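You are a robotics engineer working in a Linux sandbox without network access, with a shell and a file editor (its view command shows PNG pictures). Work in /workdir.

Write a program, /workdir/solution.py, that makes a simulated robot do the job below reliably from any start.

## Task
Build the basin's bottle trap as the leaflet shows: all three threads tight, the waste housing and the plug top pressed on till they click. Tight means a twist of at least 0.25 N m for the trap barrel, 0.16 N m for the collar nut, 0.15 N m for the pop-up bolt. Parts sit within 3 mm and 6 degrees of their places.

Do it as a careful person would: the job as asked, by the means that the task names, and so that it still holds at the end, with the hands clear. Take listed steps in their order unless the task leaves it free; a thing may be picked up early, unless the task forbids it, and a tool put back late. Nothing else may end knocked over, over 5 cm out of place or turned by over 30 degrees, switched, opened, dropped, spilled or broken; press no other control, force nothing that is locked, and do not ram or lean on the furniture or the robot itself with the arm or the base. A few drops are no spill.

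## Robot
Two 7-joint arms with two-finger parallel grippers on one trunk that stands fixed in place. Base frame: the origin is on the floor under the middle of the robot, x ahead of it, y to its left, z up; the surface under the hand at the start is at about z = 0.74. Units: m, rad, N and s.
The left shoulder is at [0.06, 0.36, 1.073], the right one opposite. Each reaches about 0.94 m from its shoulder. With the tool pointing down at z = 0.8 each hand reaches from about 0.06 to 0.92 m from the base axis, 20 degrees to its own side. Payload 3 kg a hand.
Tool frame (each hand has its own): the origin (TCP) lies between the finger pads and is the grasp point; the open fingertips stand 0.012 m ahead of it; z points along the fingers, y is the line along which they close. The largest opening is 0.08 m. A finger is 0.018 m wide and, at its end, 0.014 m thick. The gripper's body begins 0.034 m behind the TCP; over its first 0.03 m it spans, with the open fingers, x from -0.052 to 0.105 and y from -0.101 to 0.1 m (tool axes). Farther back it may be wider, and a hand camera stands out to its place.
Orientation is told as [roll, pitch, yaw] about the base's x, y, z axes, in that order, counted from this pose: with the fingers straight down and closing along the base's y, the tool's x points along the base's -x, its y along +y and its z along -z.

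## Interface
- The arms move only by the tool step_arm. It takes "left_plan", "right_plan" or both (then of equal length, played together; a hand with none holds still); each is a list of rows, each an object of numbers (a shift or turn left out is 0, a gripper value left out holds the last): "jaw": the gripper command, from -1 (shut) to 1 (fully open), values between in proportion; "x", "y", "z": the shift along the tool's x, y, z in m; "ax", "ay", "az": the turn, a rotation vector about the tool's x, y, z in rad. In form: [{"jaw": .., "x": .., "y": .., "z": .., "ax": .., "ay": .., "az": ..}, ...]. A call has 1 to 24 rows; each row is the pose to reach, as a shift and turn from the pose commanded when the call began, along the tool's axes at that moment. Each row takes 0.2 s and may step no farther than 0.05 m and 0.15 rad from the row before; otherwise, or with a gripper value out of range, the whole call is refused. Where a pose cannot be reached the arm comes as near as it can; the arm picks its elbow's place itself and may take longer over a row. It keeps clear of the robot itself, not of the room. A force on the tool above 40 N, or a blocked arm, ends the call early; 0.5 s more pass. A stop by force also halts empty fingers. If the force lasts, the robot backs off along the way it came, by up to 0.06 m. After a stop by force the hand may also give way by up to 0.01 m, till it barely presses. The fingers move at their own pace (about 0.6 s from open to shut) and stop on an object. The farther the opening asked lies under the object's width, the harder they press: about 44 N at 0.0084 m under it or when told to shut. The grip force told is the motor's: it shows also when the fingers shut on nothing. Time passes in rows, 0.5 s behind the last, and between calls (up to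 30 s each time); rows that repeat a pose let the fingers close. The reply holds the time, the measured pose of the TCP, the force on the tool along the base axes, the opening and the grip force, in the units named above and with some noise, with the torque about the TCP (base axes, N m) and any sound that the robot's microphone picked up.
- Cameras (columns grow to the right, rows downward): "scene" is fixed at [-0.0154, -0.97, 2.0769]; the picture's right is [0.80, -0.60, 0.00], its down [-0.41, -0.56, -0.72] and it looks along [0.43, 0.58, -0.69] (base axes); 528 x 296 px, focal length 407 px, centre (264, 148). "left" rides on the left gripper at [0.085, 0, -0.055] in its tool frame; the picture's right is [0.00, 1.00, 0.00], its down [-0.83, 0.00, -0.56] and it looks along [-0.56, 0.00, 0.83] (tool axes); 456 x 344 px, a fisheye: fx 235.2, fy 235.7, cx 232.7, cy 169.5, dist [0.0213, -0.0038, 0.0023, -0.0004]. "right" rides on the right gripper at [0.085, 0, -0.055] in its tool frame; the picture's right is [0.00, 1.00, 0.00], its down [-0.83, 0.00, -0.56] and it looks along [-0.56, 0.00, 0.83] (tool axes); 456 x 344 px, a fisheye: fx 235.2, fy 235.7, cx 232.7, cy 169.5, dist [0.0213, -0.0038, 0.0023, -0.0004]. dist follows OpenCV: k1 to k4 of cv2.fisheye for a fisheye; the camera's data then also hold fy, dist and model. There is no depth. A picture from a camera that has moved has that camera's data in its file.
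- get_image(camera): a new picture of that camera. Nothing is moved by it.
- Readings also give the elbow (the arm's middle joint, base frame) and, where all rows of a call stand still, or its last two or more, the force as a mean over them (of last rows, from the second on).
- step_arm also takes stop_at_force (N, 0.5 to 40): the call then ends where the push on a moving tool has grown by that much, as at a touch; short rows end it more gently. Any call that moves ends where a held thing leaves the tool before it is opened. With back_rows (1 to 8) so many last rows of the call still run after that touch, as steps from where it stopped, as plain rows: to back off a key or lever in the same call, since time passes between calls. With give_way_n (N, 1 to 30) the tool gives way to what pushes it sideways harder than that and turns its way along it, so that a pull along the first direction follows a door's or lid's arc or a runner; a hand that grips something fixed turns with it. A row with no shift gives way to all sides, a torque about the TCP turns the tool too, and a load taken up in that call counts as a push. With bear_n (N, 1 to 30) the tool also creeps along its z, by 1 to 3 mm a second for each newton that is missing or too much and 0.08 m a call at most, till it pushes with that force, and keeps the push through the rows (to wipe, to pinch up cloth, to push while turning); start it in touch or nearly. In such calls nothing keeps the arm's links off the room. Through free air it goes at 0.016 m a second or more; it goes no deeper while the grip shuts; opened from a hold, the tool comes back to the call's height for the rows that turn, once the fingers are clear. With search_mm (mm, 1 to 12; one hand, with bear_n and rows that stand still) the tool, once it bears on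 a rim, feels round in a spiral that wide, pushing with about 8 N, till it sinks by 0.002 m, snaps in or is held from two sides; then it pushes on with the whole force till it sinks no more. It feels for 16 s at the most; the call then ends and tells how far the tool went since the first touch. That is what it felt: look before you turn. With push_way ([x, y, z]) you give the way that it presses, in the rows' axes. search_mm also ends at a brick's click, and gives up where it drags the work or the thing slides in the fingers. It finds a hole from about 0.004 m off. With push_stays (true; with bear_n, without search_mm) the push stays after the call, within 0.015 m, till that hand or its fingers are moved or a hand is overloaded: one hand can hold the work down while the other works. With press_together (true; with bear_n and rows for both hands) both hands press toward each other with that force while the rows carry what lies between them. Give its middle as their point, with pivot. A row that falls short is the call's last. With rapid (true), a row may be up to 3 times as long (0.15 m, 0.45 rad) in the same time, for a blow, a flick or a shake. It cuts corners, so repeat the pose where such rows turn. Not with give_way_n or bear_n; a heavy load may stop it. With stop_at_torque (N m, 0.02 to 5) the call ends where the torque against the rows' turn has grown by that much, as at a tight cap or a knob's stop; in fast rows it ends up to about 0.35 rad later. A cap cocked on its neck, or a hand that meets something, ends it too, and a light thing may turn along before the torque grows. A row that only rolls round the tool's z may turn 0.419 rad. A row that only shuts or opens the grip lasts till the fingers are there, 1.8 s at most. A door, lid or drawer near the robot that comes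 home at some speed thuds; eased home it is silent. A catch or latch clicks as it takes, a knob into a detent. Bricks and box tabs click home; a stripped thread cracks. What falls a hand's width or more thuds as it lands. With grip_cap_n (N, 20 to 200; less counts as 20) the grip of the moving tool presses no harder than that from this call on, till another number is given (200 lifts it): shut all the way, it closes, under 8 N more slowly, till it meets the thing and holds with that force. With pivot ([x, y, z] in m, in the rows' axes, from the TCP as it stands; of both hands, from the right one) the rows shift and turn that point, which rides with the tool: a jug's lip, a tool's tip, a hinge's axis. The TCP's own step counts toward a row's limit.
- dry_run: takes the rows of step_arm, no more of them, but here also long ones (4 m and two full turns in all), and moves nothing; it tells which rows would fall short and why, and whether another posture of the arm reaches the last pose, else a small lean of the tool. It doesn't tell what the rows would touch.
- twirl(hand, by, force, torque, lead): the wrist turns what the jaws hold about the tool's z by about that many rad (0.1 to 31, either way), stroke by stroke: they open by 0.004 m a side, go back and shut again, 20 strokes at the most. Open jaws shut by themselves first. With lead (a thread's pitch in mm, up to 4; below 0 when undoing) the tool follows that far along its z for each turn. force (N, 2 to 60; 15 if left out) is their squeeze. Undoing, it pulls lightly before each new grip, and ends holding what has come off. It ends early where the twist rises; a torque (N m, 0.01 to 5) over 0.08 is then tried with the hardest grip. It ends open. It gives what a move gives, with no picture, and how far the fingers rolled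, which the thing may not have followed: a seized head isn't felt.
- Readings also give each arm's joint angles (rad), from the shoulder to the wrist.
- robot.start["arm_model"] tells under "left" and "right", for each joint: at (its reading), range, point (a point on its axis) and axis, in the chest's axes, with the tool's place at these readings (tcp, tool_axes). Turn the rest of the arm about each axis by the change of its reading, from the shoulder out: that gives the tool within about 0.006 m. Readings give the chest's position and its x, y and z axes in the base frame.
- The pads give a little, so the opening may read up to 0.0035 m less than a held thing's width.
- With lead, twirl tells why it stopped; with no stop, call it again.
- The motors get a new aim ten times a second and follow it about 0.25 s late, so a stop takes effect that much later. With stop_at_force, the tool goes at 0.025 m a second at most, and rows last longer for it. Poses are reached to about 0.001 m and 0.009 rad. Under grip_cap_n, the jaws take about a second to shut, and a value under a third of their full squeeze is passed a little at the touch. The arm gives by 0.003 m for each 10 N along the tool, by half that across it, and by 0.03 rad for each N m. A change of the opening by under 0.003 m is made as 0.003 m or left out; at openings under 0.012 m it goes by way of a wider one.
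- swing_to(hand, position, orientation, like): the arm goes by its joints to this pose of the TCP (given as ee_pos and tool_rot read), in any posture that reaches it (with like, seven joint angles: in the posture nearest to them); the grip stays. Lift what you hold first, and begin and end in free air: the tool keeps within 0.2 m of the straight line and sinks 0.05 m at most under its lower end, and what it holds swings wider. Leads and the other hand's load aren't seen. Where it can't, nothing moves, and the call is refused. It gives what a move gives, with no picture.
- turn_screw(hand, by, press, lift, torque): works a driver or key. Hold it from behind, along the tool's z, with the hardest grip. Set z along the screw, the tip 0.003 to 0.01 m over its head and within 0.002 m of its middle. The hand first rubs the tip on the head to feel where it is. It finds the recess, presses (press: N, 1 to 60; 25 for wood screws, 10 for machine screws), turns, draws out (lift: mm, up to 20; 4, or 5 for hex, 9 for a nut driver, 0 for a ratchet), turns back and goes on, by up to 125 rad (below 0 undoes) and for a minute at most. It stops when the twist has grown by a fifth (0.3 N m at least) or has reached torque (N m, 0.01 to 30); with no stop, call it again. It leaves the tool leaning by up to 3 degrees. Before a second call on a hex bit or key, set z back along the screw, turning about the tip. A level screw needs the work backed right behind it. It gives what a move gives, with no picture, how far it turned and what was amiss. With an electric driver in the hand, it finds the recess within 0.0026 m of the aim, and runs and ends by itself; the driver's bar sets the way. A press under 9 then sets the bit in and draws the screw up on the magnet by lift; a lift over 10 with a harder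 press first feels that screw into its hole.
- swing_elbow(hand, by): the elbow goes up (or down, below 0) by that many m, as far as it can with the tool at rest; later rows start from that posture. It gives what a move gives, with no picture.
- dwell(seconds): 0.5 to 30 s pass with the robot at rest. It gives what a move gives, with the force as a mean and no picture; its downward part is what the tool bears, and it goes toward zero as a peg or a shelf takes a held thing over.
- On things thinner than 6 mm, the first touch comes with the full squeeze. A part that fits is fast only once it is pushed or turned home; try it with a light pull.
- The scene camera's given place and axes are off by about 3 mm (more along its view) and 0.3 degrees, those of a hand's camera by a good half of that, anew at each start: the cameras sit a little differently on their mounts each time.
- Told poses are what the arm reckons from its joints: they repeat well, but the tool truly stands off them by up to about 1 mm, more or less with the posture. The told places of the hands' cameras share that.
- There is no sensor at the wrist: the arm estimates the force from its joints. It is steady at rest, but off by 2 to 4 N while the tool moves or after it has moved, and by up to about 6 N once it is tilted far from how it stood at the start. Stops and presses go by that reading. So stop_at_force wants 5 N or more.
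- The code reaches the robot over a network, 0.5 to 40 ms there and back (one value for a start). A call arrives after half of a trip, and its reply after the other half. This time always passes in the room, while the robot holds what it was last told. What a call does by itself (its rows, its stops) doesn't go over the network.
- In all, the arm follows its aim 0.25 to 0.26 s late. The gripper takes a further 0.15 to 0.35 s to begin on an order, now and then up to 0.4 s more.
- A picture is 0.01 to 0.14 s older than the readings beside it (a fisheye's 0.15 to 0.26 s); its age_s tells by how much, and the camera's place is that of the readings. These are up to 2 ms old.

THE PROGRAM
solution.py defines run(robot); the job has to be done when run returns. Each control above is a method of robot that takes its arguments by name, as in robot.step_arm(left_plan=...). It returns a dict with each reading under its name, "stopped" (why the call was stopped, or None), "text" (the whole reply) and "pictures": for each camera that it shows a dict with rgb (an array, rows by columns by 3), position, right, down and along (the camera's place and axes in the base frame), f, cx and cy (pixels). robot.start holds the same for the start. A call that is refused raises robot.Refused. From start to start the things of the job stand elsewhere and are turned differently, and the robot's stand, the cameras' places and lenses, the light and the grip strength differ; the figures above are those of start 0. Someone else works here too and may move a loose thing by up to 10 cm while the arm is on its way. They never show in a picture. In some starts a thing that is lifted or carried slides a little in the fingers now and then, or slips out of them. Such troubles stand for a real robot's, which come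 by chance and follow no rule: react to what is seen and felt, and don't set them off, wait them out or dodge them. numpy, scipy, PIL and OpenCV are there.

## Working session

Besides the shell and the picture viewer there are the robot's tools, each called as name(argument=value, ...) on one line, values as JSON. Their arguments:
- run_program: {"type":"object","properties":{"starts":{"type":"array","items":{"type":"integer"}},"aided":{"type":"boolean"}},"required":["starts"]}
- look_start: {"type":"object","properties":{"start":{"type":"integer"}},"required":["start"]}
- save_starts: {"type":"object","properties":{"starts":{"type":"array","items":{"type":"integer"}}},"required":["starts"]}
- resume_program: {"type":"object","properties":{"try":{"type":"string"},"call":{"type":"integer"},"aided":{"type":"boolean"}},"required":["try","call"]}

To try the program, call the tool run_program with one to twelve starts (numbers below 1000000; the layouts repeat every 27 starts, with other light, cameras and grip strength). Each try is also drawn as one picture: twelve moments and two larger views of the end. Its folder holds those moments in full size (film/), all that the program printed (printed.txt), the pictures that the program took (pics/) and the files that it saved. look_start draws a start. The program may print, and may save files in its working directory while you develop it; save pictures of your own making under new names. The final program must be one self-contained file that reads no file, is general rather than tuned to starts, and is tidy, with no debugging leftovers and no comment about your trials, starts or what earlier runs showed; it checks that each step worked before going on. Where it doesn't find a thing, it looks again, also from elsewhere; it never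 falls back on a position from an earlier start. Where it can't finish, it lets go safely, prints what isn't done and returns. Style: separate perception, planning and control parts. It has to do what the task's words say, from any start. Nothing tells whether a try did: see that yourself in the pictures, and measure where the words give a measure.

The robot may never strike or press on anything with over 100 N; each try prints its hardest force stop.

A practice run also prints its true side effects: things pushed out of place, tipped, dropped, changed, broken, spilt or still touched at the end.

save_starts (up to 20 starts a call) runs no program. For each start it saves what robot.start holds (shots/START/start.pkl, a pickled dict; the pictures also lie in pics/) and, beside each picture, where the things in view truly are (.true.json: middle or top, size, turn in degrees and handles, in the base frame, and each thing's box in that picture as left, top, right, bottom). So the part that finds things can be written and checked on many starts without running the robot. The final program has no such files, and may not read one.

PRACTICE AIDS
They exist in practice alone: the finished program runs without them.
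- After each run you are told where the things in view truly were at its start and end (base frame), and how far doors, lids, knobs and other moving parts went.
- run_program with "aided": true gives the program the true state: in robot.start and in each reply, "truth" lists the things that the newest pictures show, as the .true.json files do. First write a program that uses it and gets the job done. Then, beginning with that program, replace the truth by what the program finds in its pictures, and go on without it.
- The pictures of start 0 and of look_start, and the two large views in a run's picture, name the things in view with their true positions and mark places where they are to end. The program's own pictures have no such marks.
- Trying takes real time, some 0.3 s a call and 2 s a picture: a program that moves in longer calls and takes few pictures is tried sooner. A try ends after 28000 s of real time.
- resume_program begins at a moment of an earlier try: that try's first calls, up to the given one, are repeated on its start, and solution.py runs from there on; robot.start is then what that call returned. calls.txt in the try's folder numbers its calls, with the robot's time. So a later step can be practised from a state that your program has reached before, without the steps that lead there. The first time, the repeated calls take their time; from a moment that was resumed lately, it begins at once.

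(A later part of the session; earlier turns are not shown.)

```bash
cd /workdir; cat src/40_planning.py | head -300
```

```text
# ======================================================================
# Planning
# ======================================================================

DOWN = np.diag([-1.0, 1.0, -1.0])
HOVER, SIDE_HOVER, OVER_TRAP, OVERSHOOT = 0.05, 0.075, 0.022, 0.004
CAMERA = Pose([0.085, 0, -0.055], axes_from([-0.56, 0, 0.83], Y))
BODY_BOXES = [(-0.019, 0.019, -0.101, 0.101, -0.06, -0.034), (-0.03, 0.03, -0.101, 0.101, -0.1, -0.06),
              (-0.052, -0.028, -0.016, 0.016, -0.075, -0.04), (0.03, 0.08, -0.01, 0.01, -0.095, -0.068),
              (0.078, 0.105, -0.013, 0.013, -0.08, -0.048)]
FINGER_BOXES = [(-0.009, 0.009, 0.0, 0.014, -0.007, 0.012), (-0.009, 0.009, 0.001, 0.02, -0.02, -0.007),
                (-0.009, 0.009, 0.003, 0.028, -0.034, -0.02)]

# How a hand holds a part: the tool's pose in the part's frame, the width held and the opening on the way in.
Grasp = namedtuple("Grasp", "tool width opening cost")
Carry = namedtuple("Carry", "cost hand grasp targets")
# A clockwise sweep of a hand round an upright part; first is the tool's pose at its start, from the part's foot.
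Sweep = namedtuple("Sweep", "cost hand first angle")
# How one hand holds the trap, lifted so far, while the other twists a part on it.
Counter = namedtuple("Counter", "cost hand grasp lift sweep")


def box_skin(boxes, spacing):
    points = []
    for box in boxes:
        ticks = [np.linspace(a, b, int(np.ceil((b - a) / spacing)) + 1) for a, b in np.reshape(box, (3, 2))]
        grid = np.stack(np.meshgrid(*ticks, indexing="ij"), axis=-1)
        outer = np.ones(grid.shape[:3], bool)
        outer[1:-1, 1:-1, 1:-1] = False
        points.append(grid[outer])
    return np.concatenate(points)


BODY_SKIN, FINGER_SKIN = box_skin(BODY_BOXES, 0.011), box_skin(FINGER_BOXES, 0.005)


def hand_probes(opening, load=None):
    """Balls that cover a hand, its wrist and its load: their centres in the tool frame and their radii."""
    finger = FINGER_SKIN + opening / 2 * Y
    wrist = np.outer(np.arange(-0.125, -0.25, -0.025), Z)
    groups = [(finger, 0.001), (finger * (1, -1, 1), 0.001), (BODY_SKIN, 0.004), (wrist, 0.05)]
    groups += [] if load is None else [(load, 0.0)]
    return np.concatenate([g for g, _ in groups]), np.concatenate([np.full(len(g), radius) for g, radius in groups])


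def hand_distance(points, tool, opening):
    """The distance of points from a hand."""
    p = tool.local(points)
    p[..., 1] = np.abs(p[..., 1])
    fingers = np.array(FINGER_BOXES) + opening / 2 * np.array([0, 0, 1, 1, 0, 0])
    nearest = np.hypot(np.maximum(np.hypot(p[..., 0], p[..., 1]) - 0.05, 0), np.maximum(p[..., 2] + 0.1, 0))
    for box in np.r_[BODY_BOXES, fingers]:
        nearest = np.minimum(nearest, np.linalg.norm(p - np.clip(p, box[::2], box[1::2]), axis=-1))
    return nearest


def pointing(spin, pitch=0.0):
    """Tool axes with the fingers down and the camera toward the spin's heading, then pitched toward the camera."""
    return turn((spin + np.pi) * Z) @ DOWN @ turn(pitch * Y)


def lean_and_spin(R):
    """Tool axes as the lean of the fingers from straight down, a rotation vector, and the spin before it."""
    lean = unit(np.cross(-Z, R[:, 2])) * between(-Z, R[:, 2])
    return lean, azimuth(turn(-lean) @ R[:, 0])


def blend(a, b, share, laps=0):
    """A tool pose on the way from a to b; the spin takes the short way and so many whole laps more."""
    (lean_a, spin_a), (lean_b, spin_b) = lean_and_spin(a.R), lean_and_spin(b.R)
    spin = spin_a + share * (wrap(spin_b - spin_a) + 2 * np.pi * laps)
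    return Pose(a.t + share * (b.t - a.t), turn(lean_a + share * (lean_b - lean_a)) @ pointing(spin))


def leg_between(a, b, laps=0):
    """Tool poses close together from just after a up to b; none if the two are the same."""
    angle = sum(blend(a, b, s, laps).gap(blend(a, b, s + 0.125, laps))[1] for s in np.arange(0, 1, 0.125))
    count = int(np.ceil(max(a.gap(b)[0] / 0.015, angle / 0.12) - 0.02))
    return [blend(a, b, (i + 1) / count, laps) for i in range(count)]


def detours(start, goal, shoulder):
    """Yields the corners of ways between two tool poses, the more direct ones first.

    A way may draw a leaning hand back, rise, and bend toward the shoulder.
    """
    yield [start, goal]
    higher = max(start.t[2], goal.t[2])
    leaning = [pose.axis[2] > -0.75 for pose in (start, goal)]
    levels = np.arange(higher, max(higher, 1.02) + 0.09, 0.02)
    for pull, back, level in product((0.0, 0.07, 0.16), (0.0, 0.05, 0.1) if any(leaning) else (0.0,), levels):
        halves = []
        for end, leans in zip((start, goal), leaning):
            drawn = end.backed(back * leans)
            raised = drawn.at_height(max(level, drawn.t[2]))
            halves.append([end, drawn, raised, raised.shifted(pull * unit((shoulder - raised.t) * (1, 1, 0)))])
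        yield halves[0] + halves[1][::-1]


class Kinematics:
    """An arm's joints, from the model that the robot tells."""

    def __init__(self, model, chest):
        self.home = np.array(model["at"])
        self.low, self.high = np.array(model["range"]).T
        self.points, self.axes = chest(np.array(model["point"])), unit(np.array(model["axis"]) @ chest.R.T)
        self.tool = chest @ Pose(model["tcp"], Rotation.from_matrix(np.array(model["tool_axes"]).T).as_matrix())
        self.shoulder = self.points[0]

    def chain(self, joints):
        """For rows of joint angles: the tool's place and axes, and each joint's place and axis."""
        R, t = np.tile(np.eye(3), (len(joints), 1, 1)), np.zeros((len(joints), 3))
        places, axes = [], []
        for point, axis, angle in zip(self.points, self.axes, (joints - self.home).T):
            places.append(R @ point + t), axes.append(R @ axis)
            R = R @ Rotation.from_rotvec(np.outer(angle, axis)).as_matrix()
            t = places[-1] - R @ point
        return R @ self.tool.t + t, R @ self.tool.R, np.stack(places, axis=1), np.stack(axes, axis=1)

    def solve(self, tools):
        """For tool poses: the strain on the arm (infinite if out of reach), its joints' places and its angles."""
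        goal_t, goal_R = np.array([p.t for p in tools]), np.array([p.R for p in tools])
        joints = np.tile(self.home, (len(tools), 1))
        spins = np.array([lean_and_spin(R)[1] for R in goal_R]) - lean_and_spin(self.tool.R)[1]
        joints[:, 6] += wrap(spins) * np.sign(self.axes[6, 2])
        low, high = np.r_[self.low[:3], 0.55, self.low[4:6], -99], np.r_[self.high[:6], 99]
        for _ in range(36):
            t, R, places, axes = self.chain(joints)
            error = np.c_[goal_t - t, 0.3 * Rotation.from_matrix(goal_R @ R.transpose(0, 2, 1)).as_rotvec()]
            J = np.concatenate([np.cross(axes, t[:, None] - places), 0.3 * axes], axis=2)
            step = (J @ np.linalg.solve(J.transpose(0, 2, 1) @ J + 2e-4 * np.eye(6), error[..., None]))[..., 0]
            joints = np.clip(joints + step / np.maximum(np.abs(step).max(axis=1, keepdims=True) / 0.25, 1), low, high)
        middle = (self.low[6] + self.high[6]) / 2
        joints[:, 6] = middle + wrap(joints[:, 6] - middle)
        room = np.minimum(joints - self.low, self.high - joints)
        room[:, 3] = np.minimum(room[:, 3], joints[:, 3] - 0.6)
        strain = (np.maximum(1 - room / 0.5, 0) ** 2).sum(axis=1) * 4 + 0.3 * joints[:, 2] ** 2
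        strain[(np.linalg.norm(error, axis=1) > 0.001) | (room.min(axis=1) < 0.1)] = np.inf
        return strain, places, joints


def grasp_at(centre, spin, pitch, width, gap, short=0.0, cost=0.0):
    """A grasp with the pads' middle at the centre, or so much short of it."""
    tool = Pose(centre, pointing(spin, pitch)).backed(PAD_CENTRE + short)
    return Grasp(tool, width, min(width + 2 * gap, 0.08), cost)


def top_grasp(name, spin, pitch, gap=0.006, short=0.0):
    """A grasp at the height at which a part can be held as it is put into the trap."""
    width, lowest = HOLDS[name]
    centre = (lowest + PAD_HALF * (abs(np.cos(pitch)) + abs(np.sin(pitch))) - short * np.cos(pitch)) * Z
    cost = 1.2 * abs(pitch) + 150 * short + (0.006 - gap) * 200 + (pitch < -0.6)
    return grasp_at(centre, spin, pitch, width, gap, short, cost)


def upright_grasps(name, pitches, shorts=(0.0,)):
    """Grasps from all round a part, with the hand pitched by each of these degrees. Rings are taken by their wall."""
    if name not in RINGS:
        return [top_grasp(name, *choice) for choice in product(SPINS, np.radians(pitches), (0.006, 0.0032), shorts)]
    grasps, offset = [], SHAPES[name].radius - HOLDS[name][0] / 2
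    for spin, pitch, side in product(SPINS, np.radians(pitches), (-1, 1)):
        grasp = top_grasp(name, spin, pitch, 0.0052)
        deeper = min(PAD_HALF * abs(np.sin(pitch)), HOLDS[name][1] - 0.001)
        shift = side * offset * grasp.tool.R[:, 1] - deeper * Z
        grasps.append(grasp._replace(tool=grasp.tool.shifted(shift), cost=7 * abs(pitch)))
    return grasps


def placing_grasps(name):
    """The grasps with which a part may be put on upright."""
    if name in RINGS:
        return upright_grasps(name, (0, -5, 5, -10, 10, -15, 15, -21, 21))
    grasps = upright_grasps(name, (0, -8, 8, -16, 16, -26, 26, 38))
    if name not in ("flange", "plug"):
        grasps += upright_grasps(name, (52, 65, 78, 90), (0, 0.0035, 0.0065))
    return grasps


def shifting_grasps(name, pose):
    """Other grasps for a part that rests in this pose; they only serve to take it to where there is room."""
    shape, grasps = SHAPES[name], []
    if pose.tilt < 0.7:
        grasps = upright_grasps(name, (-22, 22, -32, 32, -42, 42, -52, 52))
        higher = {"housing": 0.01, "tube": 0.01, "nut": 0.004}.get(name)
        return grasps + [g._replace(tool=g.tool.shifted(higher * Z), cost=g.cost + 0.5) for g in grasps if higher]
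    if name == "barrel":
        for spin, pitch in product((np.pi / 2, -np.pi / 2), np.radians([90, 75, 105, -90, -75, -105])):
            grasps.append(grasp_at(0.005 * Z, spin, pitch, 0.058, 0.005, cost=3.0))
        for spin, pitch in product(SPINS, np.radians([90, 70, -90, -70])):
            grasp = grasp_at(0.052 * Z, spin, pitch, 0.033, 0.005, cost=2.5)
            grasps.append(grasp._replace(tool=shape.lathes[1].frame @ grasp.tool))
        return grasps + upright_grasps(name, (65, 90, -65, -90), (0, 0.0035))
    if name == "bolt":
        across = Pose(shape.middle, axes_from(-X, Z) @ turn(np.pi * X))
        for spin, pitch in product((np.pi / 2, -np.pi / 2), np.radians([0, -15, 15, -30, 30, -45, 45])):
            lowest = -0.009 + PAD_HALF * (abs(np.cos(pitch)) + abs(np.sin(pitch)))
            grasp = grasp_at(lowest * Z, spin, pitch, shape.height, 0.005, cost=2.0)
            grasps.append(grasp._replace(tool=across @ grasp.tool))
    places = [(shape.height * share, 2 * shape.radius, 0.0) for share in (0.35, 0.5, 0.65)]
    if name == "bolt":
        places += [(0.013, 0.022, 1.5), (0.047, 0.022, 1.5), (0.0, 0.008, 3.0), (0.06, 0.008, 3.0)]
    spins = np.radians([roll + side for roll in (0, 12, -12, 24, -24) for side in (0, 180)])
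    pitches = np.radians([side * pitch for pitch in (90, 77, 103, 64, 116, 51, 129) for side in (-1, 1)])
    for (height, width, cost), spin, pitch, short in product(places, spins, pitches, (0, 0.004, 0.0075)):
        grasps.append(grasp_at(height * Z, spin, pitch, width, 0.0045 - short / 5, short, cost + 200 * short))
    return grasps


def counter_grasps(name):
    """Grasps from the side, with the camera up, by which the other hand holds a part against a twist."""
    if name == "barrel":
        return [grasp_at(OUTLET_HEIGHT * Z + 0.055 * X, np.pi, pitch, 0.032, 0.008) for pitch in np.radians([80, 86])]
    height, pitch = (0.022, 83) if name == "base" else (0.026, 93)
    return [grasp_at(height * Z, 0.0, np.radians(pitch), 0.056, 0.009, 0.003)]


def longest_run(flags):
    """The indices of the longest run of true flags round a circle."""
    n, best = len(flags), []
    for first in range(n):
        length = next((k for k in range(n) if not flags[(first + k) % n]), n)
        if length > len(best):
            best = [(first + k) % n for k in range(length)]
    return best


class Planner:
    """Chooses hand poses that an arm reaches and that keep clear of the things in the world."""

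    def __init__(self, start):
        chest = Pose(start["chest position"], np.array(start["chest axes"], float).T)
        self.arms = {hand: Kinematics(start["arm_model"][hand], chest) for hand in HANDS}

    @staticmethod
    def room(world, points, radii, near=(), other_hand=None):
        """For rows of balls: their least distance from the floor and the things named near, and from all else."""
        tight = (points[..., 2] - radii - world.floor(points, 0.001)).min(axis=1)
        wide = np.full(len(points), 0.05)
        low, high = points.min(axis=(0, 1)), points.max(axis=(0, 1))
        for name, pose in world.things.items():
            shape, middle = SHAPES[name], world.middle(name)
            if np.linalg.norm(middle - np.clip(middle, low, high)) < shape.bound + 0.09:
                ray = points - middle
                rows, cols = np.nonzero(np.einsum("...i,...i", ray, ray) < (shape.bound + 0.025 + radii) ** 2)
                distance = shape.distance(pose.local(points[rows, cols])) - radii[cols]
                np.minimum.at(tight if name in near else wide, rows, distance + 0.0008 * (name in near))
        if other_hand:
            wide = np.minimum(wide, (hand_distance(points, *other_hand) - radii).min(axis=1) - 0.002)
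        return tight, wide

    @staticmethod
    def easel_depth(world, points, radii):
        """How far rows of balls reach into the space behind the board in which the leaflet's easel may stand."""
        if world.board is None:
            return np.zeros(len(points))
        x, y, z = np.moveaxis(world.board.local(points), 2, 0)
        depth = np.minimum.reduce([x - 0.14 - 0.3 * z, y + 0.35, 0.14 - y, 0.275 - z]) + radii
        return np.maximum(depth.max(axis=1), 0)

    def hand_room(self, world, tools, opening, near=(), other_hand=None, load=None):
        """The room round a hand at each pose, as in room, and its depth in the easel's space."""
        centres, radii = hand_probes(opening, load)
        results = []
        for first in range(0, len(tools), 100):
            points = np.array([tool(centres) for tool in tools[first:first + 100]])
            results.append((*self.room(world, points, radii, near, other_hand), self.easel_depth(world, points, radii)))
        return [np.concatenate(column) for column in zip(*results)]

    def arm_costs(self, world, hand, tools):
        """The strain on an arm at each tool pose; infinite where it doesn't reach or its forearm has no room."""
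        strain, places, _ = self.arms[hand].solve(tools)
        shares = np.linspace(0, 0.5, 6)[:, None]
        forearm = places[:, 4, None] * (1 - shares) + places[:, 3, None] * shares
        points = np.concatenate([forearm, (places[:, 4, None] + places[:, 6, None]) / 2], axis=1)
        radii = np.full(points.shape[1], 0.068)
        room = np.minimum(*self.room(world, points, radii))
        return np.where(room < 0, np.inf, strain + 100 * self.easel_depth(world, points, radii))

    def costs(self, world, hand, ways, opening, near=(), other_hand=None, slack=0.0):
        """The cost of each way, a list of tool poses of which the first and the last have to be in reach."""
        cost, alive = np.zeros(len(ways)), np.arange(len(ways))
        shoulder = self.arms[hand].shoulder
        cost[[np.linalg.norm(way[0].backed(0.207).t - shoulder) > 0.815 for way in ways]] = np.inf
        for k in range(len(ways[0]) if ways else 0):
            alive = np.flatnonzero(np.isfinite(cost))
            if len(alive):
                tight, wide, easel = self.hand_room(world, [ways[i][k] for i in alive], opening, near, other_hand)
                here = 3 * np.maximum(1 - wide / 0.014, 0) ** 2 + 80 * easel - 500 * np.minimum(tight, 0)
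                here[(np.minimum(tight, wide) < -slack) | (easel > 0.075)] = np.inf
                cost[alive] = np.maximum(cost[alive], here)
        for k in {0, len(ways[0]) - 1} if ways else ():
            alive = np.flatnonzero(np.isfinite(cost))
            if len(alive):
                cost[alive] += self.arm_costs(world, hand, [ways[i][k] for i in alive]) / 2
        return cost

    def pick_costs(self, world, hand, name, grasps):
        """The cost of going in to each grasp and of lifting the part with it."""
```

```bash
cd /workdir; cat src/40_planning.py | tail -n +301; cat src/20_shapes.py
```

```text
        pose, cost = world.things[name], np.full(len(grasps), np.inf)
        tools = [pose @ grasp.tool for grasp in grasps]
        for opening in {grasp.opening for grasp in grasps}:
            chosen = [i for i, g in enumerate(grasps) if g.opening == opening and tools[i].axis[2] < -0.55]
            ways = [[tools[i], tools[i].shifted(0.03 * Z), tools[i].backed(0.02), tools[i].backed(HOVER)] for i in chosen]
            near = [name, *world.built] if name in world.built else [name]
            cost[chosen] = self.costs(world.changed(**{name: None}), hand, ways, opening, near)
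            own = [i for i in chosen if np.isfinite(cost[i])]
            if own:
                alone = world.changed(**dict.fromkeys(set(world.things) - {name}))
                cost[own] += np.where(self.hand_room(alone, [tools[i] for i in own], opening, near)[0] < 0, np.inf, 0)
        return cost + [grasp.cost + 0.6 * between(tool.axis, -Z) for grasp, tool in zip(grasps, tools)]

    def put_costs(self, world, hand, name, grasp, targets, slack=0.0):
        """The cost of coming down to each of the part's target poses, letting go and drawing back."""
        tools = [target @ grasp.tool for target in targets]
        rise = max(STEPS[name].entry + BOARD_Z - targets[0].t[2], 0) if world.is_at_trap(targets[0]) else 0
        ways = [[tool, tool.backed(0.025), tool.backed(HOVER), tool.shifted((rise + 0.04) * Z)] for tool in tools]
        return self.costs(world.changed(**{name: None}), hand, ways, release_opening(grasp), world.built, slack=slack)

    def carry(self, world, name, grasps, targets, barred=()):
        """The cheapest way for one hand to take a part to one of the targets; None if there is none."""
        best = None
        for hand in HANDS if targets else ():
            picks, kinds = self.pick_costs(world, hand, name, grasps), {}
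            for i in np.argsort(picks):
                tool = world.things[name] @ grasps[i].tool
                if not np.isfinite(picks[i]) or len(kinds) >= 10 or (best and picks[i] > best.cost):
                    break
                grasp = grasps[i]
                kind = (round(grasp.tool.R[2, 0], 2), round(grasp.tool.R[2, 1], 2), round(grasp.tool.t[2], 3),
                        np.sign(np.round(grasp.tool.t @ grasp.tool.R[:, 1], 3)))
                if kind in kinds or any(h == hand and tool.gap(t)[0] < 0.02 and tool.gap(t)[1] < 0.3 for h, t in barred):
                    continue
                kinds[kind] = puts = self.put_costs(world, hand, name, grasp, targets)
                if np.isfinite(puts.min()) and (best is None or picks[i] + puts.min() < best.cost):
                    best = Carry(picks[i] + puts.min(), hand, grasp, targets)
        return best

    def free_spots(self, world, name, count=4):
        """Places on the board with room round them, in easy reach and away from the trap; the best first."""
        local = lattice([0.015 * X, 0.015 * Y], (6, 21))
        spots = world.board(local)
        room = np.minimum.reduce([
            *(np.linalg.norm((spots[:, None] - pose(SHAPES[thing].skin[::9]))[..., :2], axis=2).min(axis=1)
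              for thing, pose in world.others(name)),
            *(np.linalg.norm(np.maximum(np.abs(local[:, :2] - at) - RAILS_HALF, 0), axis=1) + 0.01 for at in RAILS),
            np.linalg.norm(local[:, :2] - DISC, axis=1) - 0.005, (BOARD_HALF - np.abs(local[:, :2])).min(axis=1) + 0.02])
        reach = np.min([np.linalg.norm((spots - arm.shoulder)[:, :2], axis=1) for arm in self.arms.values()], axis=0)
        merit = (np.minimum(room, SHAPES[name].bound + 0.03) - 0.5 * np.maximum(reach - 0.72, 0)
                 - np.maximum(0.14 - np.linalg.norm(local, axis=1), 0) - 0.03 * np.linalg.norm(local, axis=1))
        if name in world.things:
            merit -= np.maximum(0.06 - np.linalg.norm((spots - world.middle(name))[:, :2], axis=1), 0)
        merit[room < SHAPES[name].radius + 0.012] = -np.inf
        chosen = []
        while len(chosen) < count and np.isfinite(merit.max()):
            chosen.append(spots[merit.argmax()])
            merit[np.linalg.norm(spots - chosen[-1], axis=1) < 0.07] = -np.inf
        return chosen

    def resting_targets(self, world, name, R):
        """Poses with the attitude R, spun about the vertical, in which a part rests on a free spot of the board."""
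        shape, rest = SHAPES[name], world.changed(**{name: None})
        middle = R @ shape.middle
        foot = Pose([-middle[0], -middle[1], -(shape.skin @ R[2]).min()], R)
        targets = [foot.turned(spin * Z, 0 * Z).shifted(spot) for spot in self.free_spots(world, name) for spin in SPINS]
        if not targets:
            return []
        points = np.array([target(shape.skin[::3]) for target in targets])
        tight, wide = self.room(rest, points, np.zeros(points.shape[1]))
        on_board = (np.abs(world.board.local(points)[..., :2]) < BOARD_HALF).all(axis=(1, 2))
        return [target for target, ok in zip(targets, (tight > -0.001) & (wide > 0.012) & on_board) if ok]

    def to_trap(self, world, name, barred=()):
        """The best way to take a part from where it rests straight onto the trap."""
        grasps = placing_grasps(name)
        height = stop_height(name, grasps[0].tool.inverse()) + OVERSHOOT * (name in RINGS)
        return self.carry(world, name, grasps, spun(world.place_for(name, height)), barred)

    def to_free_spot(self, world, name, barred=()):
        """The best way to take a part to where there is room: standing if it can, else as it rests now."""
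        pose = world.things[name]
        carry = None
        if 0 in RESTS[name]:
            carry = self.carry(world, name, placing_grasps(name), self.resting_targets(world, name, np.eye(3)), barred)
        return carry or self.carry(world, name, shifting_grasps(name, pose),
                                   self.resting_targets(world, name, nearest_rest(name, pose)), barred)

    def will_be_blocked(self, world, name):
        """Whether the trap, grown up to this part's step, will stand in the way of taking it."""
        later = world.before(name)
        if "barrel" in later.built:
            toward = azimuth(world.middle(name) - world.board.t)
            later.things["barrel"] = Pose(later.things["barrel"].t, turn(toward * Z))
        carry = self.to_trap(later, name)
        return carry is None or carry.cost > carry.grasp.cost + 3.0

    def sweep(self, world, hand, name, other_hand=None, heights=(0.0,)):
        """The widest sweep of a hand round an upright part that it holds from above; None if there is none."""
        foot, best = Pose(world.things[name].t), None
        spins = -np.linspace(0, 2 * np.pi, 48, endpoint=False)
        for pitch in np.radians([0, 4, -4, 8, -8, 13, -13]):
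            grasps = [top_grasp(name, spin, pitch) for spin in spins]
            ways = [[(foot @ grasp.tool).shifted(height * Z) for height in heights] for grasp in grasps]
            costs = self.costs(world.changed(**{name: None}), hand, ways, grasps[0].opening, world.built, other_hand)
            run = longest_run(costs < 3.0)
            trim = max(len(run) - 34, 0)
            run = run[trim // 2:len(run) - (trim + 1) // 2]
            angle = (len(run) - 1) * 2 * np.pi / len(spins)
            if angle > (best.angle if best else 0) + 0.5:
                best = Sweep(np.median(costs[run]) + 10 * abs(pitch) + 2 / angle, hand, grasps[run[0]].tool, angle)
            if angle > (0.9 if other_hand else 2.5):
                break
        return best

    def side_grasps(self, world, name):
        """The ways in which a hand can hold the trap from the side against a twist on this part; the best first."""
        held, found = THREADS[name].counter, []
        for hand, lift in product(HANDS, (0.05, 0.065, 0.085, 0.11) if held == "base" else (0.0,)):
            raised = world.with_trap(lambda pose: pose.shifted(lift * Z))
            part = upright(raised.things[held])
            grasps = counter_grasps(held)
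            if held != "barrel":
                grasps = [grasp._replace(tool=spin @ grasp.tool) for grasp in grasps for spin in spun(Pose())]
            ways = [[(part @ grasp.tool).backed(back) for back in (0, 0.025, 0.05, SIDE_HOVER)] for grasp in grasps]
            inward = np.array([azimuth(way[0].axis) for way in ways]) * -np.sign(self.arms[hand].shoulder[1])
            costs = self.costs(raised, hand, ways, grasps[0].opening, world.built) + 25 * lift
            if lift:
                costs += self.costs(world, hand, [way[-1:] for way in ways], grasps[0].opening, world.built) / 4
            costs += np.where(np.abs(inward - 1.15) < 0.75, 2 * (inward - 1.2) ** 2, np.inf)
            found += [Counter(cost, hand, grasp, lift, None) for cost, grasp in zip(costs, grasps) if np.isfinite(cost)]
        return sorted(found, key=lambda counter: counter.cost)

    def counter(self, world, name):
        """The best way to hold the trap with one hand and twist this part with the other; None if there is none."""
        best, tried = None, dict.fromkeys(HANDS, 0)
        for counter in self.side_grasps(world, name):
            tried[counter.hand] += 1
            if tried[counter.hand] <= 4 and (best is None or counter.cost < best.cost - 2.0):
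                raised = world.with_trap(lambda pose: pose.shifted(counter.lift * Z))
                side = upright(raised.things[THREADS[name].counter]) @ counter.grasp.tool
                sweep = self.sweep(raised, other(counter.hand), name, (side, counter.grasp.opening))
                if sweep and (best is None or counter.cost + sweep.cost < best.cost):
                    best = counter._replace(cost=counter.cost + sweep.cost, sweep=sweep)
        return best

    def outlet_turn(self, world, name):
        """How far, clockwise, the trap had best be turned for a hand to hold it; None if no turn will do."""
        angles = np.arange(0, 2 * np.pi, np.pi / 12 if name == "nut" else np.pi / 4)
        worlds = [world.with_trap(lambda pose: pose.turned(-angle * Z, pose.t)) for angle in angles]
        rough = np.array([min((side.cost for side in self.side_grasps(turned, name)), default=np.inf)
                          for turned in worlds])
        rough += 0.3 * np.minimum(np.maximum(np.roll(rough, 1), np.roll(rough, -1)), 5) + 1.5 * (angles > 0)
        best = (np.inf, None)
        for k in np.argsort(rough)[:5]:
            counter = self.counter(worlds[k], name) if np.isfinite(rough[k]) else None
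            if counter and rough[k] + counter.sweep.cost < best[0]:
                best = (rough[k] + counter.sweep.cost, angles[k])
        return best[1]

    def press_poses(self, world, name, tried=()):
        """Poses for pressing on a part's top with the fingertips: (cost, hand, tool) for each."""
        top, options = world.things[name](SHAPES[name].height * Z), []
        for hand, pitch in product(HANDS, np.radians([0, -7, 7, -14, 14])):
            tip = np.array([-PAD_HALF * np.sign(pitch), 0, 0.012])
            tools = [Pose(top - pointing(spin, pitch) @ tip, pointing(spin, pitch)) for spin in SPINS]
            ways = [[tool.shifted(0.003 * Z), tool.shifted(HOVER * Z)] for tool in tools]
            costs = self.costs(world.changed(**{name: None}), hand, ways, PRESS_OPENINGS[name], world.built)
            options += [(cost + 8 * abs(pitch) + 2 * sum(abs(tool.R[:, 1] @ t.R[:, 1]) for t in tried), hand, tool)
                        for cost, tool in zip(costs, tools) if np.isfinite(cost)]
        return options

    def viewpoints(self, world, point, distance, pitches=(0, -18, 18, 34), bearings=(0.0,)):
        """Tool poses from which a hand's camera has a free view of a point: (cost, hand, tool) for each."""
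        tools = []
        for spin, pitch, bearing in product(SPINS, np.radians(pitches), bearings):
            R = pointing(spin, pitch)
            sight = R @ turn(bearing * Y) @ CAMERA.axis
            eye = point - distance * sight
            if not any(SHAPES[name].hides(pose.local((point - 0.04 * sight)[None]), pose.local(eye))[0]
                       for name, pose in world.things.items() if name in world.built):
                tools.append(Pose(eye - R @ CAMERA.t, R))
        found = []
        for hand in HANDS:
            costs = self.costs(world, hand, [[tool.shifted(-0.005 * Z)] for tool in tools], 0.08)
            found += [(cost + between(tool.axis, -Z), hand, tool) for cost, tool in zip(costs, tools) if np.isfinite(cost)]
        return found

    def routes(self, world, hand, start, goal, opening, load=None, near=(), other_hand=None):
        """Yields ways from one tool pose to another that keep clear of the world, the more direct ones first.

        Away from its ends, a way keeps the hand and its load higher than any loose part stands.
        """
        arm = self.arms[hand]
        ends = np.minimum(*self.hand_room(world, [start, goal], opening, near, other_hand, load)[:2])
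        joints = arm.solve([start, goal])[2]
        roll = (joints[1, 6] - joints[0, 6]) * np.sign(arm.axes[6, 2])
        swing = azimuth(goal.t - arm.shoulder) - azimuth(start.t - arm.shoulder)
        short = wrap(lean_and_spin(goal.R)[1] - lean_and_spin(start.R)[1])
        laps = sorted((0, -1, 1), key=lambda n: abs(short + 2 * np.pi * n - roll - swing))[:2]
        tops = max([BOARD_Z + 0.025, *(world.top(name) for name in world.loose())]) + 0.008
        centres, radii = hand_probes(opening, load)
        for lap, corners in product(laps, detours(start, goal, arm.shoulder)):
            legs = [leg_between(a, b, lap * (k == len(corners) // 2 - 1)) for k, (a, b) in enumerate(pairwise(corners))]
            path = [pose for leg in legs for pose in leg]
            if not path:
                yield [[goal]]
                return
            away = np.array([[p.gap(end)[0] + 0.05 * p.gap(end)[1] for end in (start, goal)] for p in path])
            crossing = [p for leg in legs[2:-2] or legs for p in leg
                        if min(np.linalg.norm((p.t - end.t)[:2]) for end in (start, goal)) > 0.04]
            if any((p(centres)[:, 2] - radii).min() < tops for p in crossing):
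                continue
            tight, wide, easel = self.hand_room(world, path, opening, near, other_hand, load)
            needed = np.minimum((ends - 0.002 + 0.15 * away).min(axis=1), 0.016)
            if (np.minimum(tight, wide) >= needed).all() and (easel <= max(easel[0], easel[-1]) + 0.004).all():
                places = arm.solve(path[::3])[1][:, 4:]
                if np.minimum(*self.room(world, places, np.full(3, 0.06))).min() > 0:
                    yield [leg for leg in legs if leg]


def other(hand):
    return HANDS[1 - HANDS.index(hand)]


def upright(pose):
    return Pose(pose.t, axes_from(Z, pose.R[:, 0]))


def release_opening(grasp):
    return 0.0125 if grasp.width < 0.01 else min(grasp.width + 0.009, grasp.opening)


def stop_height(name, held):
    """The height over the board at which a part's foot stops as it is lowered; held is its pose in the hand."""
    corners = np.array([(x, 0, 0.012) for x in (-PAD_HALF, PAD_HALF)])
    return max(STEPS[name].rest, FINGER_STOPS.get(name, 0) - held.local(corners)[:, 2].min())


# ======================================================================
# The things of the job
# ======================================================================

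OUTLET_HEIGHT = 0.037
SHAPES = {
    "board": Slab(),
    "peg": Shape("wood", Lathe([(0, 0, 0), (12.5, 0, .5), (12.5, 21, .5), (0, 21, 0)])),
    "socket": Shape("wood", Lathe([(4.5, 0, 0), (13, 0, .5), (13, 20, .5), (4.5, 20, 1)])),
    "holder": Shape("wood", Lathe([(29, 0, 0), (45, 0, .5), (45, 19.7, .3), (43, 22, .3), (29, 22, .5)])),
    "base": Shape("white", Lathe([
        (0, 0, 0), (28.1, 0, 0), (28, 42, .2), (25.1, 42, 0), (25.1, 55, 0), (24.3, 56, .5),
        (22.5, 56, 1), (22.5, 4, .3), (0, 4, 0)])),
    "sieve": Shape("green", Lathe([
        (0, 0, 0), (20.2, 0, 0), (20.2, 21, 0), (21, 21, 0), (21, 24.5, 1), (18.2, 24.5, 1), (18.2, 3, 0), (4, 3, 0),
        (4, 57, 0), (3, 58, .3), (0, 58, 0)])),
    "stem": Shape("green", Lathe([(0, 36, 0), (4, 36, 0), (4, 57, 0), (3, 58, .3), (0, 58, 0)])),
    "seal": Shape("blue", Lathe([(25.4, .6, 0), (28.9, 0, 0), (29, 4.8, .3), (25.3, 4.8, .3)])),
    "barrel": Shape("white", Lathe([
        (26.2, 0, 1), (28.5, 0, .5), (29.1, .6, 0), (29, 12.3, 0), (27.4, 12.6, .2), (27.4, 55.2, .2), (24.3, 58, .2),
        (20.2, 58, .3), (20.2, 71.2, 0), (19.3, 72, .5), (17.9, 72, 1), (17.9, 54, .3), (24, 54, 0), (24, 14, 0),
        (26, 14, 0)]), Lathe([
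            (13, 23, 0), (15.8, 23, 0), (15.8, 54, .1), (16.9, 54, .2), (16.9, 63, 0), (15.9, 64, .5), (13, 64, 1)],
            Pose(OUTLET_HEIGHT * Z, axes_from(X, Y)))),
    "tube": Shape("neutral", Lathe([(13, 0, 1), (15, 0, .3), (16, 1, 0), (16, 97, 0), (15, 98, .3), (13, 98, 1)])),
    "washer": Shape("red", Lathe([(16.7, .3, 0), (17.4, .3, 0), (19.7, 6.7, .3), (16.8, 6.7, .3)])),
    "nut": Shape("white", Lathe([
        (21, 0, 1), (25, 0, .5), (24.9, 20.1, 0), (24.1, 21, .5), (16.3, 21, 1), (16.3, 20.5, 0), (21, 18, 0)])),
    "housing": Shape("white", Lathe([
        (16.5, 0, 1), (20, 0, .5), (20, 14, 0), (25, 14, 0), (28.1, 18.2, 0), (28.1, 37.3, .5), (27.6, 37.8, 0),
        (22.6, 37.8, .3), (22.6, 42, .5), (20.6, 42, 1), (20.6, 18, 0), (16.5, 18, 0)])),
    "gasket": Shape("black", Lathe([(23.6, .7, 0), (28.9, .3, 0), (28.9, 6, .2), (23.4, 6, .2)])),
    "flange": Shape("neutral", Lathe([
        (5.5, 0, 0), (19, 0, .3), (19, 15.8, 0), (29.5, 15.8, 0), (29.5, 16.2, .3), (27, 19, .5), (17.9, 19, 1),
        (16.5, 2.8, .2), (5.1, 2.8, 1)])),
    "bolt": Shape("brass", Lathe([
        (0, 0, 0), (2.7, 0, .3), (3.8, 1.5, 0), (3.8, 12, 0), (10, 12, .3), (10.8, 13, .3), (10.8, 47.5, .3),
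        (10, 48.5, .3), (3.7, 48.5, 0), (3.7, 59, 0), (2.9, 60, .3), (0, 60, 0)])),
    "plug": Shape("neutral", Lathe([
        (0, 0, 0), (12, 0, 0), (12, 11, 0), (25, 13, 0), (29, 16.6, 0), (29, 17, .3), (22, 18.8, 0), (12, 20.4, 0),
        (0, 21, 0)])),
}

# Places on the board, from the holder in its middle.
FIXTURES = {"holder": (0, 0, 0), "peg": (0.06, 0.32, 0), "socket": (-0.07, -0.315, 0)}
RAILS = ((-0.068, 0.135), (-0.068, -0.225))
DISC = (0.06, -0.14)
RAILS_HALF, RAILS_Z = np.array([0.036, 0.02]), BOARD_Z + 0.009

# How a thing may rest, the likeliest first: the tilt of its axis in degrees.
RESTS = {
    "base": (0, 90), "seal": (0,), "sieve": (0, 90), "washer": (0, 180), "gasket": (0,), "bolt": (90,),
    "barrel": (90, 105, 0), "housing": (0, 90, 180), "nut": (0, 180, 90), "flange": (0, 180, 56), "tube": (0, 90),
    "plug": (0, 180, 38),
}

# The leaflet's steps. Heights are those of the part's foot over the board: where it ends, where it comes
# to rest when it is only put on, and where it may first meet a rim. It is aimed at the axis of its taker,
# and has gone in if the hand stops no more than the slack too high.
Step = namedtuple("Step", "seat rest entry taker slack")
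STEPS = {
    "base": Step(0.0, 0.0, 0.022, "holder", 0.005),
    "sieve": Step(0.004, 0.004, 0.056, "base", 0.001),
    "seal": Step(0.042, 0.042, 0.056, "base", np.inf),
    "barrel": Step(0.047, 0.053, 0.056, "base", 0.0018),
    "tube": Step(0.062, 0.062, 0.119, "barrel", 0.003),
    "washer": Step(0.119, 0.119, 0.160, "tube", np.inf),
    "nut": Step(0.109, 0.115, 0.160, "tube", 0.0025),
    "housing": Step(0.144, 0.145, 0.160, "tube", 0.003),
    "gasket": Step(0.182, 0.182, 0.186, "housing", np.inf),
    "flange": Step(0.174, 0.174, 0.186, "housing", 0.0),
    "bolt": Step(0.163, 0.170, 0.177, "flange", 0.0026),
    "plug": Step(0.212, 0.213, 0.223, "bolt", 0.003),
}
# With these parts the fingertips have to stay over a rim, at this height; let go, the part slides down the rest.
FINGER_STOPS = {"sieve": 0.0615, "seal": 0.056, "washer": 0.160, "gasket": 0.186, "flange": 0.1935}

# Threads: the pitch, the twist asked for, the squeeze under which the fingers slip at about twice that,
# and the part that the other hand holds against it.
Thread = namedtuple("Thread", "pitch twist squeeze counter")
THREADS = {
    "barrel": Thread(0.002, 0.25, 29, "base"),
    "nut": Thread(0.002, 0.16, 24, "barrel"),
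    "bolt": Thread(0.00125, 0.15, 42, "housing"),
}
RINGS = ("seal", "washer", "gasket")
CLICKS = ("housing", "plug")

# Where the fingers take a part: its width there and the height of their lowest corner over its foot.
HOLDS = {
    "base": (0.056, 0.028), "sieve": (0.008, 0.048), "seal": (0.0036, 0.002), "barrel": (0.040, 0.0605),
    "tube": (0.032, 0.074), "washer": (0.0048, 0.0025), "nut": (0.050, 0.0105), "housing": (0.056, 0.018),
    "gasket": (0.0059, 0.0022), "flange": (0.059, 0.0095), "bolt": (0.022, 0.0325), "plug": (0.058, 0.0045),
}
# The opening with which the fingertips press a part home.
PRESS_OPENINGS = {"seal": 0.0525, "washer": 0.0345, "gasket": 0.048, "housing": 0.032, "plug": 0.0}


def squared(name, pose):
    """The same pose with a round part's x axis turned to point up, so that the fingers can close level."""
    if SHAPES[name].round and 0.03 < pose.tilt < np.pi - 0.03:
        return Pose(pose.t, axes_from(pose.axis, Z))
    return pose


def end_for_end(name, pose):
    return pose.turned(np.pi * pose.R[:, 0], pose(SHAPES[name].middle))


class World:
    """Where the board and the parts are, as last seen, and which parts are built in."""

    def __init__(self):
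        self.board, self.things, self.built = None, {}, []

    def changed(self, **things):
        """A copy in which these things lie elsewhere or, with None, are left out."""
        world = copy.copy(self)
        world.things = {name: pose for name, pose in {**self.things, **things}.items() if pose is not None}
        return world

    def set_board(self, board):
        self.board = board
        self.things.update({name: Pose(board(np.array(place, float))) for name, place in FIXTURES.items()})

    def floor(self, points, margin=0.0):
        """The height of what lies under the points: the table, the board or the rails on it."""
        if self.board is None:
            return np.full(points.shape[:-1], BOARD_Z)
        p = self.board.local(points)
        height = np.full(points.shape[:-1], TABLE_Z)
        for (x, y), half, top in [((0, 0), BOARD_HALF, BOARD_Z), *((at, RAILS_HALF, RAILS_Z) for at in RAILS)]:
            height[(np.abs(p[..., 0] - x) < half[0] + margin) & (np.abs(p[..., 1] - y) < half[1] + margin)] = top
        return height

    def at_easel(self, points):
        """Whether points lie behind the board where the leaflet stands, whose drawings look like the parts."""
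        if self.board is None:
            return np.zeros(points.shape[:-1], bool)
        x, y, _ = np.moveaxis(self.board.local(points), -1, 0)
        return (x > 0.138) & (y > -0.37) & (y < 0.16)

    def lay(self, name, pose):
        """Notes a loose part's pose, raised out of its floor if it was seen a little too low."""
        skin = pose(SHAPES[name].skin)
        lift = np.clip((self.floor(skin, -0.003) - skin[:, 2]).max(), 0, 0.005)
        self.things[name] = squared(name, pose.shifted(lift * Z))

    def others(self, *names):
        return [(name, pose) for name, pose in self.things.items() if name not in names]

    def middle(self, name):
        return self.things[name](SHAPES[name].middle)

    def top(self, name):
        return self.things[name](SHAPES[name].skin)[:, 2].max()

    def loose(self):
        return [name for name in STEPS if name in self.things and name not in self.built]

    def with_trap(self, change):
        """A copy in which the change of pose is made to all the parts that are built in."""
        return self.changed(**{name: change(self.things[name]) for name in self.built})

    def before(self, name):
        """A copy in which all the steps before this part's are done."""
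        world = self.changed()
        world.built = list(STEPS)[:list(STEPS).index(name)]
        for earlier in world.built:
            if earlier not in self.built:
                world.things[earlier] = world.place_for(earlier, STEPS[earlier].seat)
        return world

    def place_for(self, name, height):
        """The upright pose at this height over the board on the axis of the part that takes this one."""
        taker = STEPS[name].taker
        return Pose(self.things[taker](SHAPES[taker].height * Z)).at_height(BOARD_Z + height)

    def is_at_trap(self, pose):
        return np.linalg.norm((pose.t - self.board.t)[:2]) < 0.03

    def aside(self, name):
        """How far a part's middle is from the trap's axis."""
        return np.linalg.norm((self.middle(name) - self.board.t)[:2])

    def proud(self, name):
        """How far a part stands over its seat."""
        return self.things[name].t[2] - BOARD_Z - STEPS[name].seat

    def is_put_on(self, name):
        """Whether a part sits on the trap, straight and as deep as it goes without being pressed or turned."""
        step, pose = STEPS[name], self.things[name]
        off = np.linalg.norm((pose.t - self.place_for(name, 0).t)[:2])
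        if name in RINGS:
            straight, highest = off < 0.004 and pose.tilt < 0.3, max(step.entry - 0.002, step.rest + 0.004)
        else:
            straight, highest = off < 0.003 and pose.tilt < 0.12, step.rest + 0.0035
        return straight and step.seat - 0.004 < pose.t[2] - BOARD_Z < highest
```

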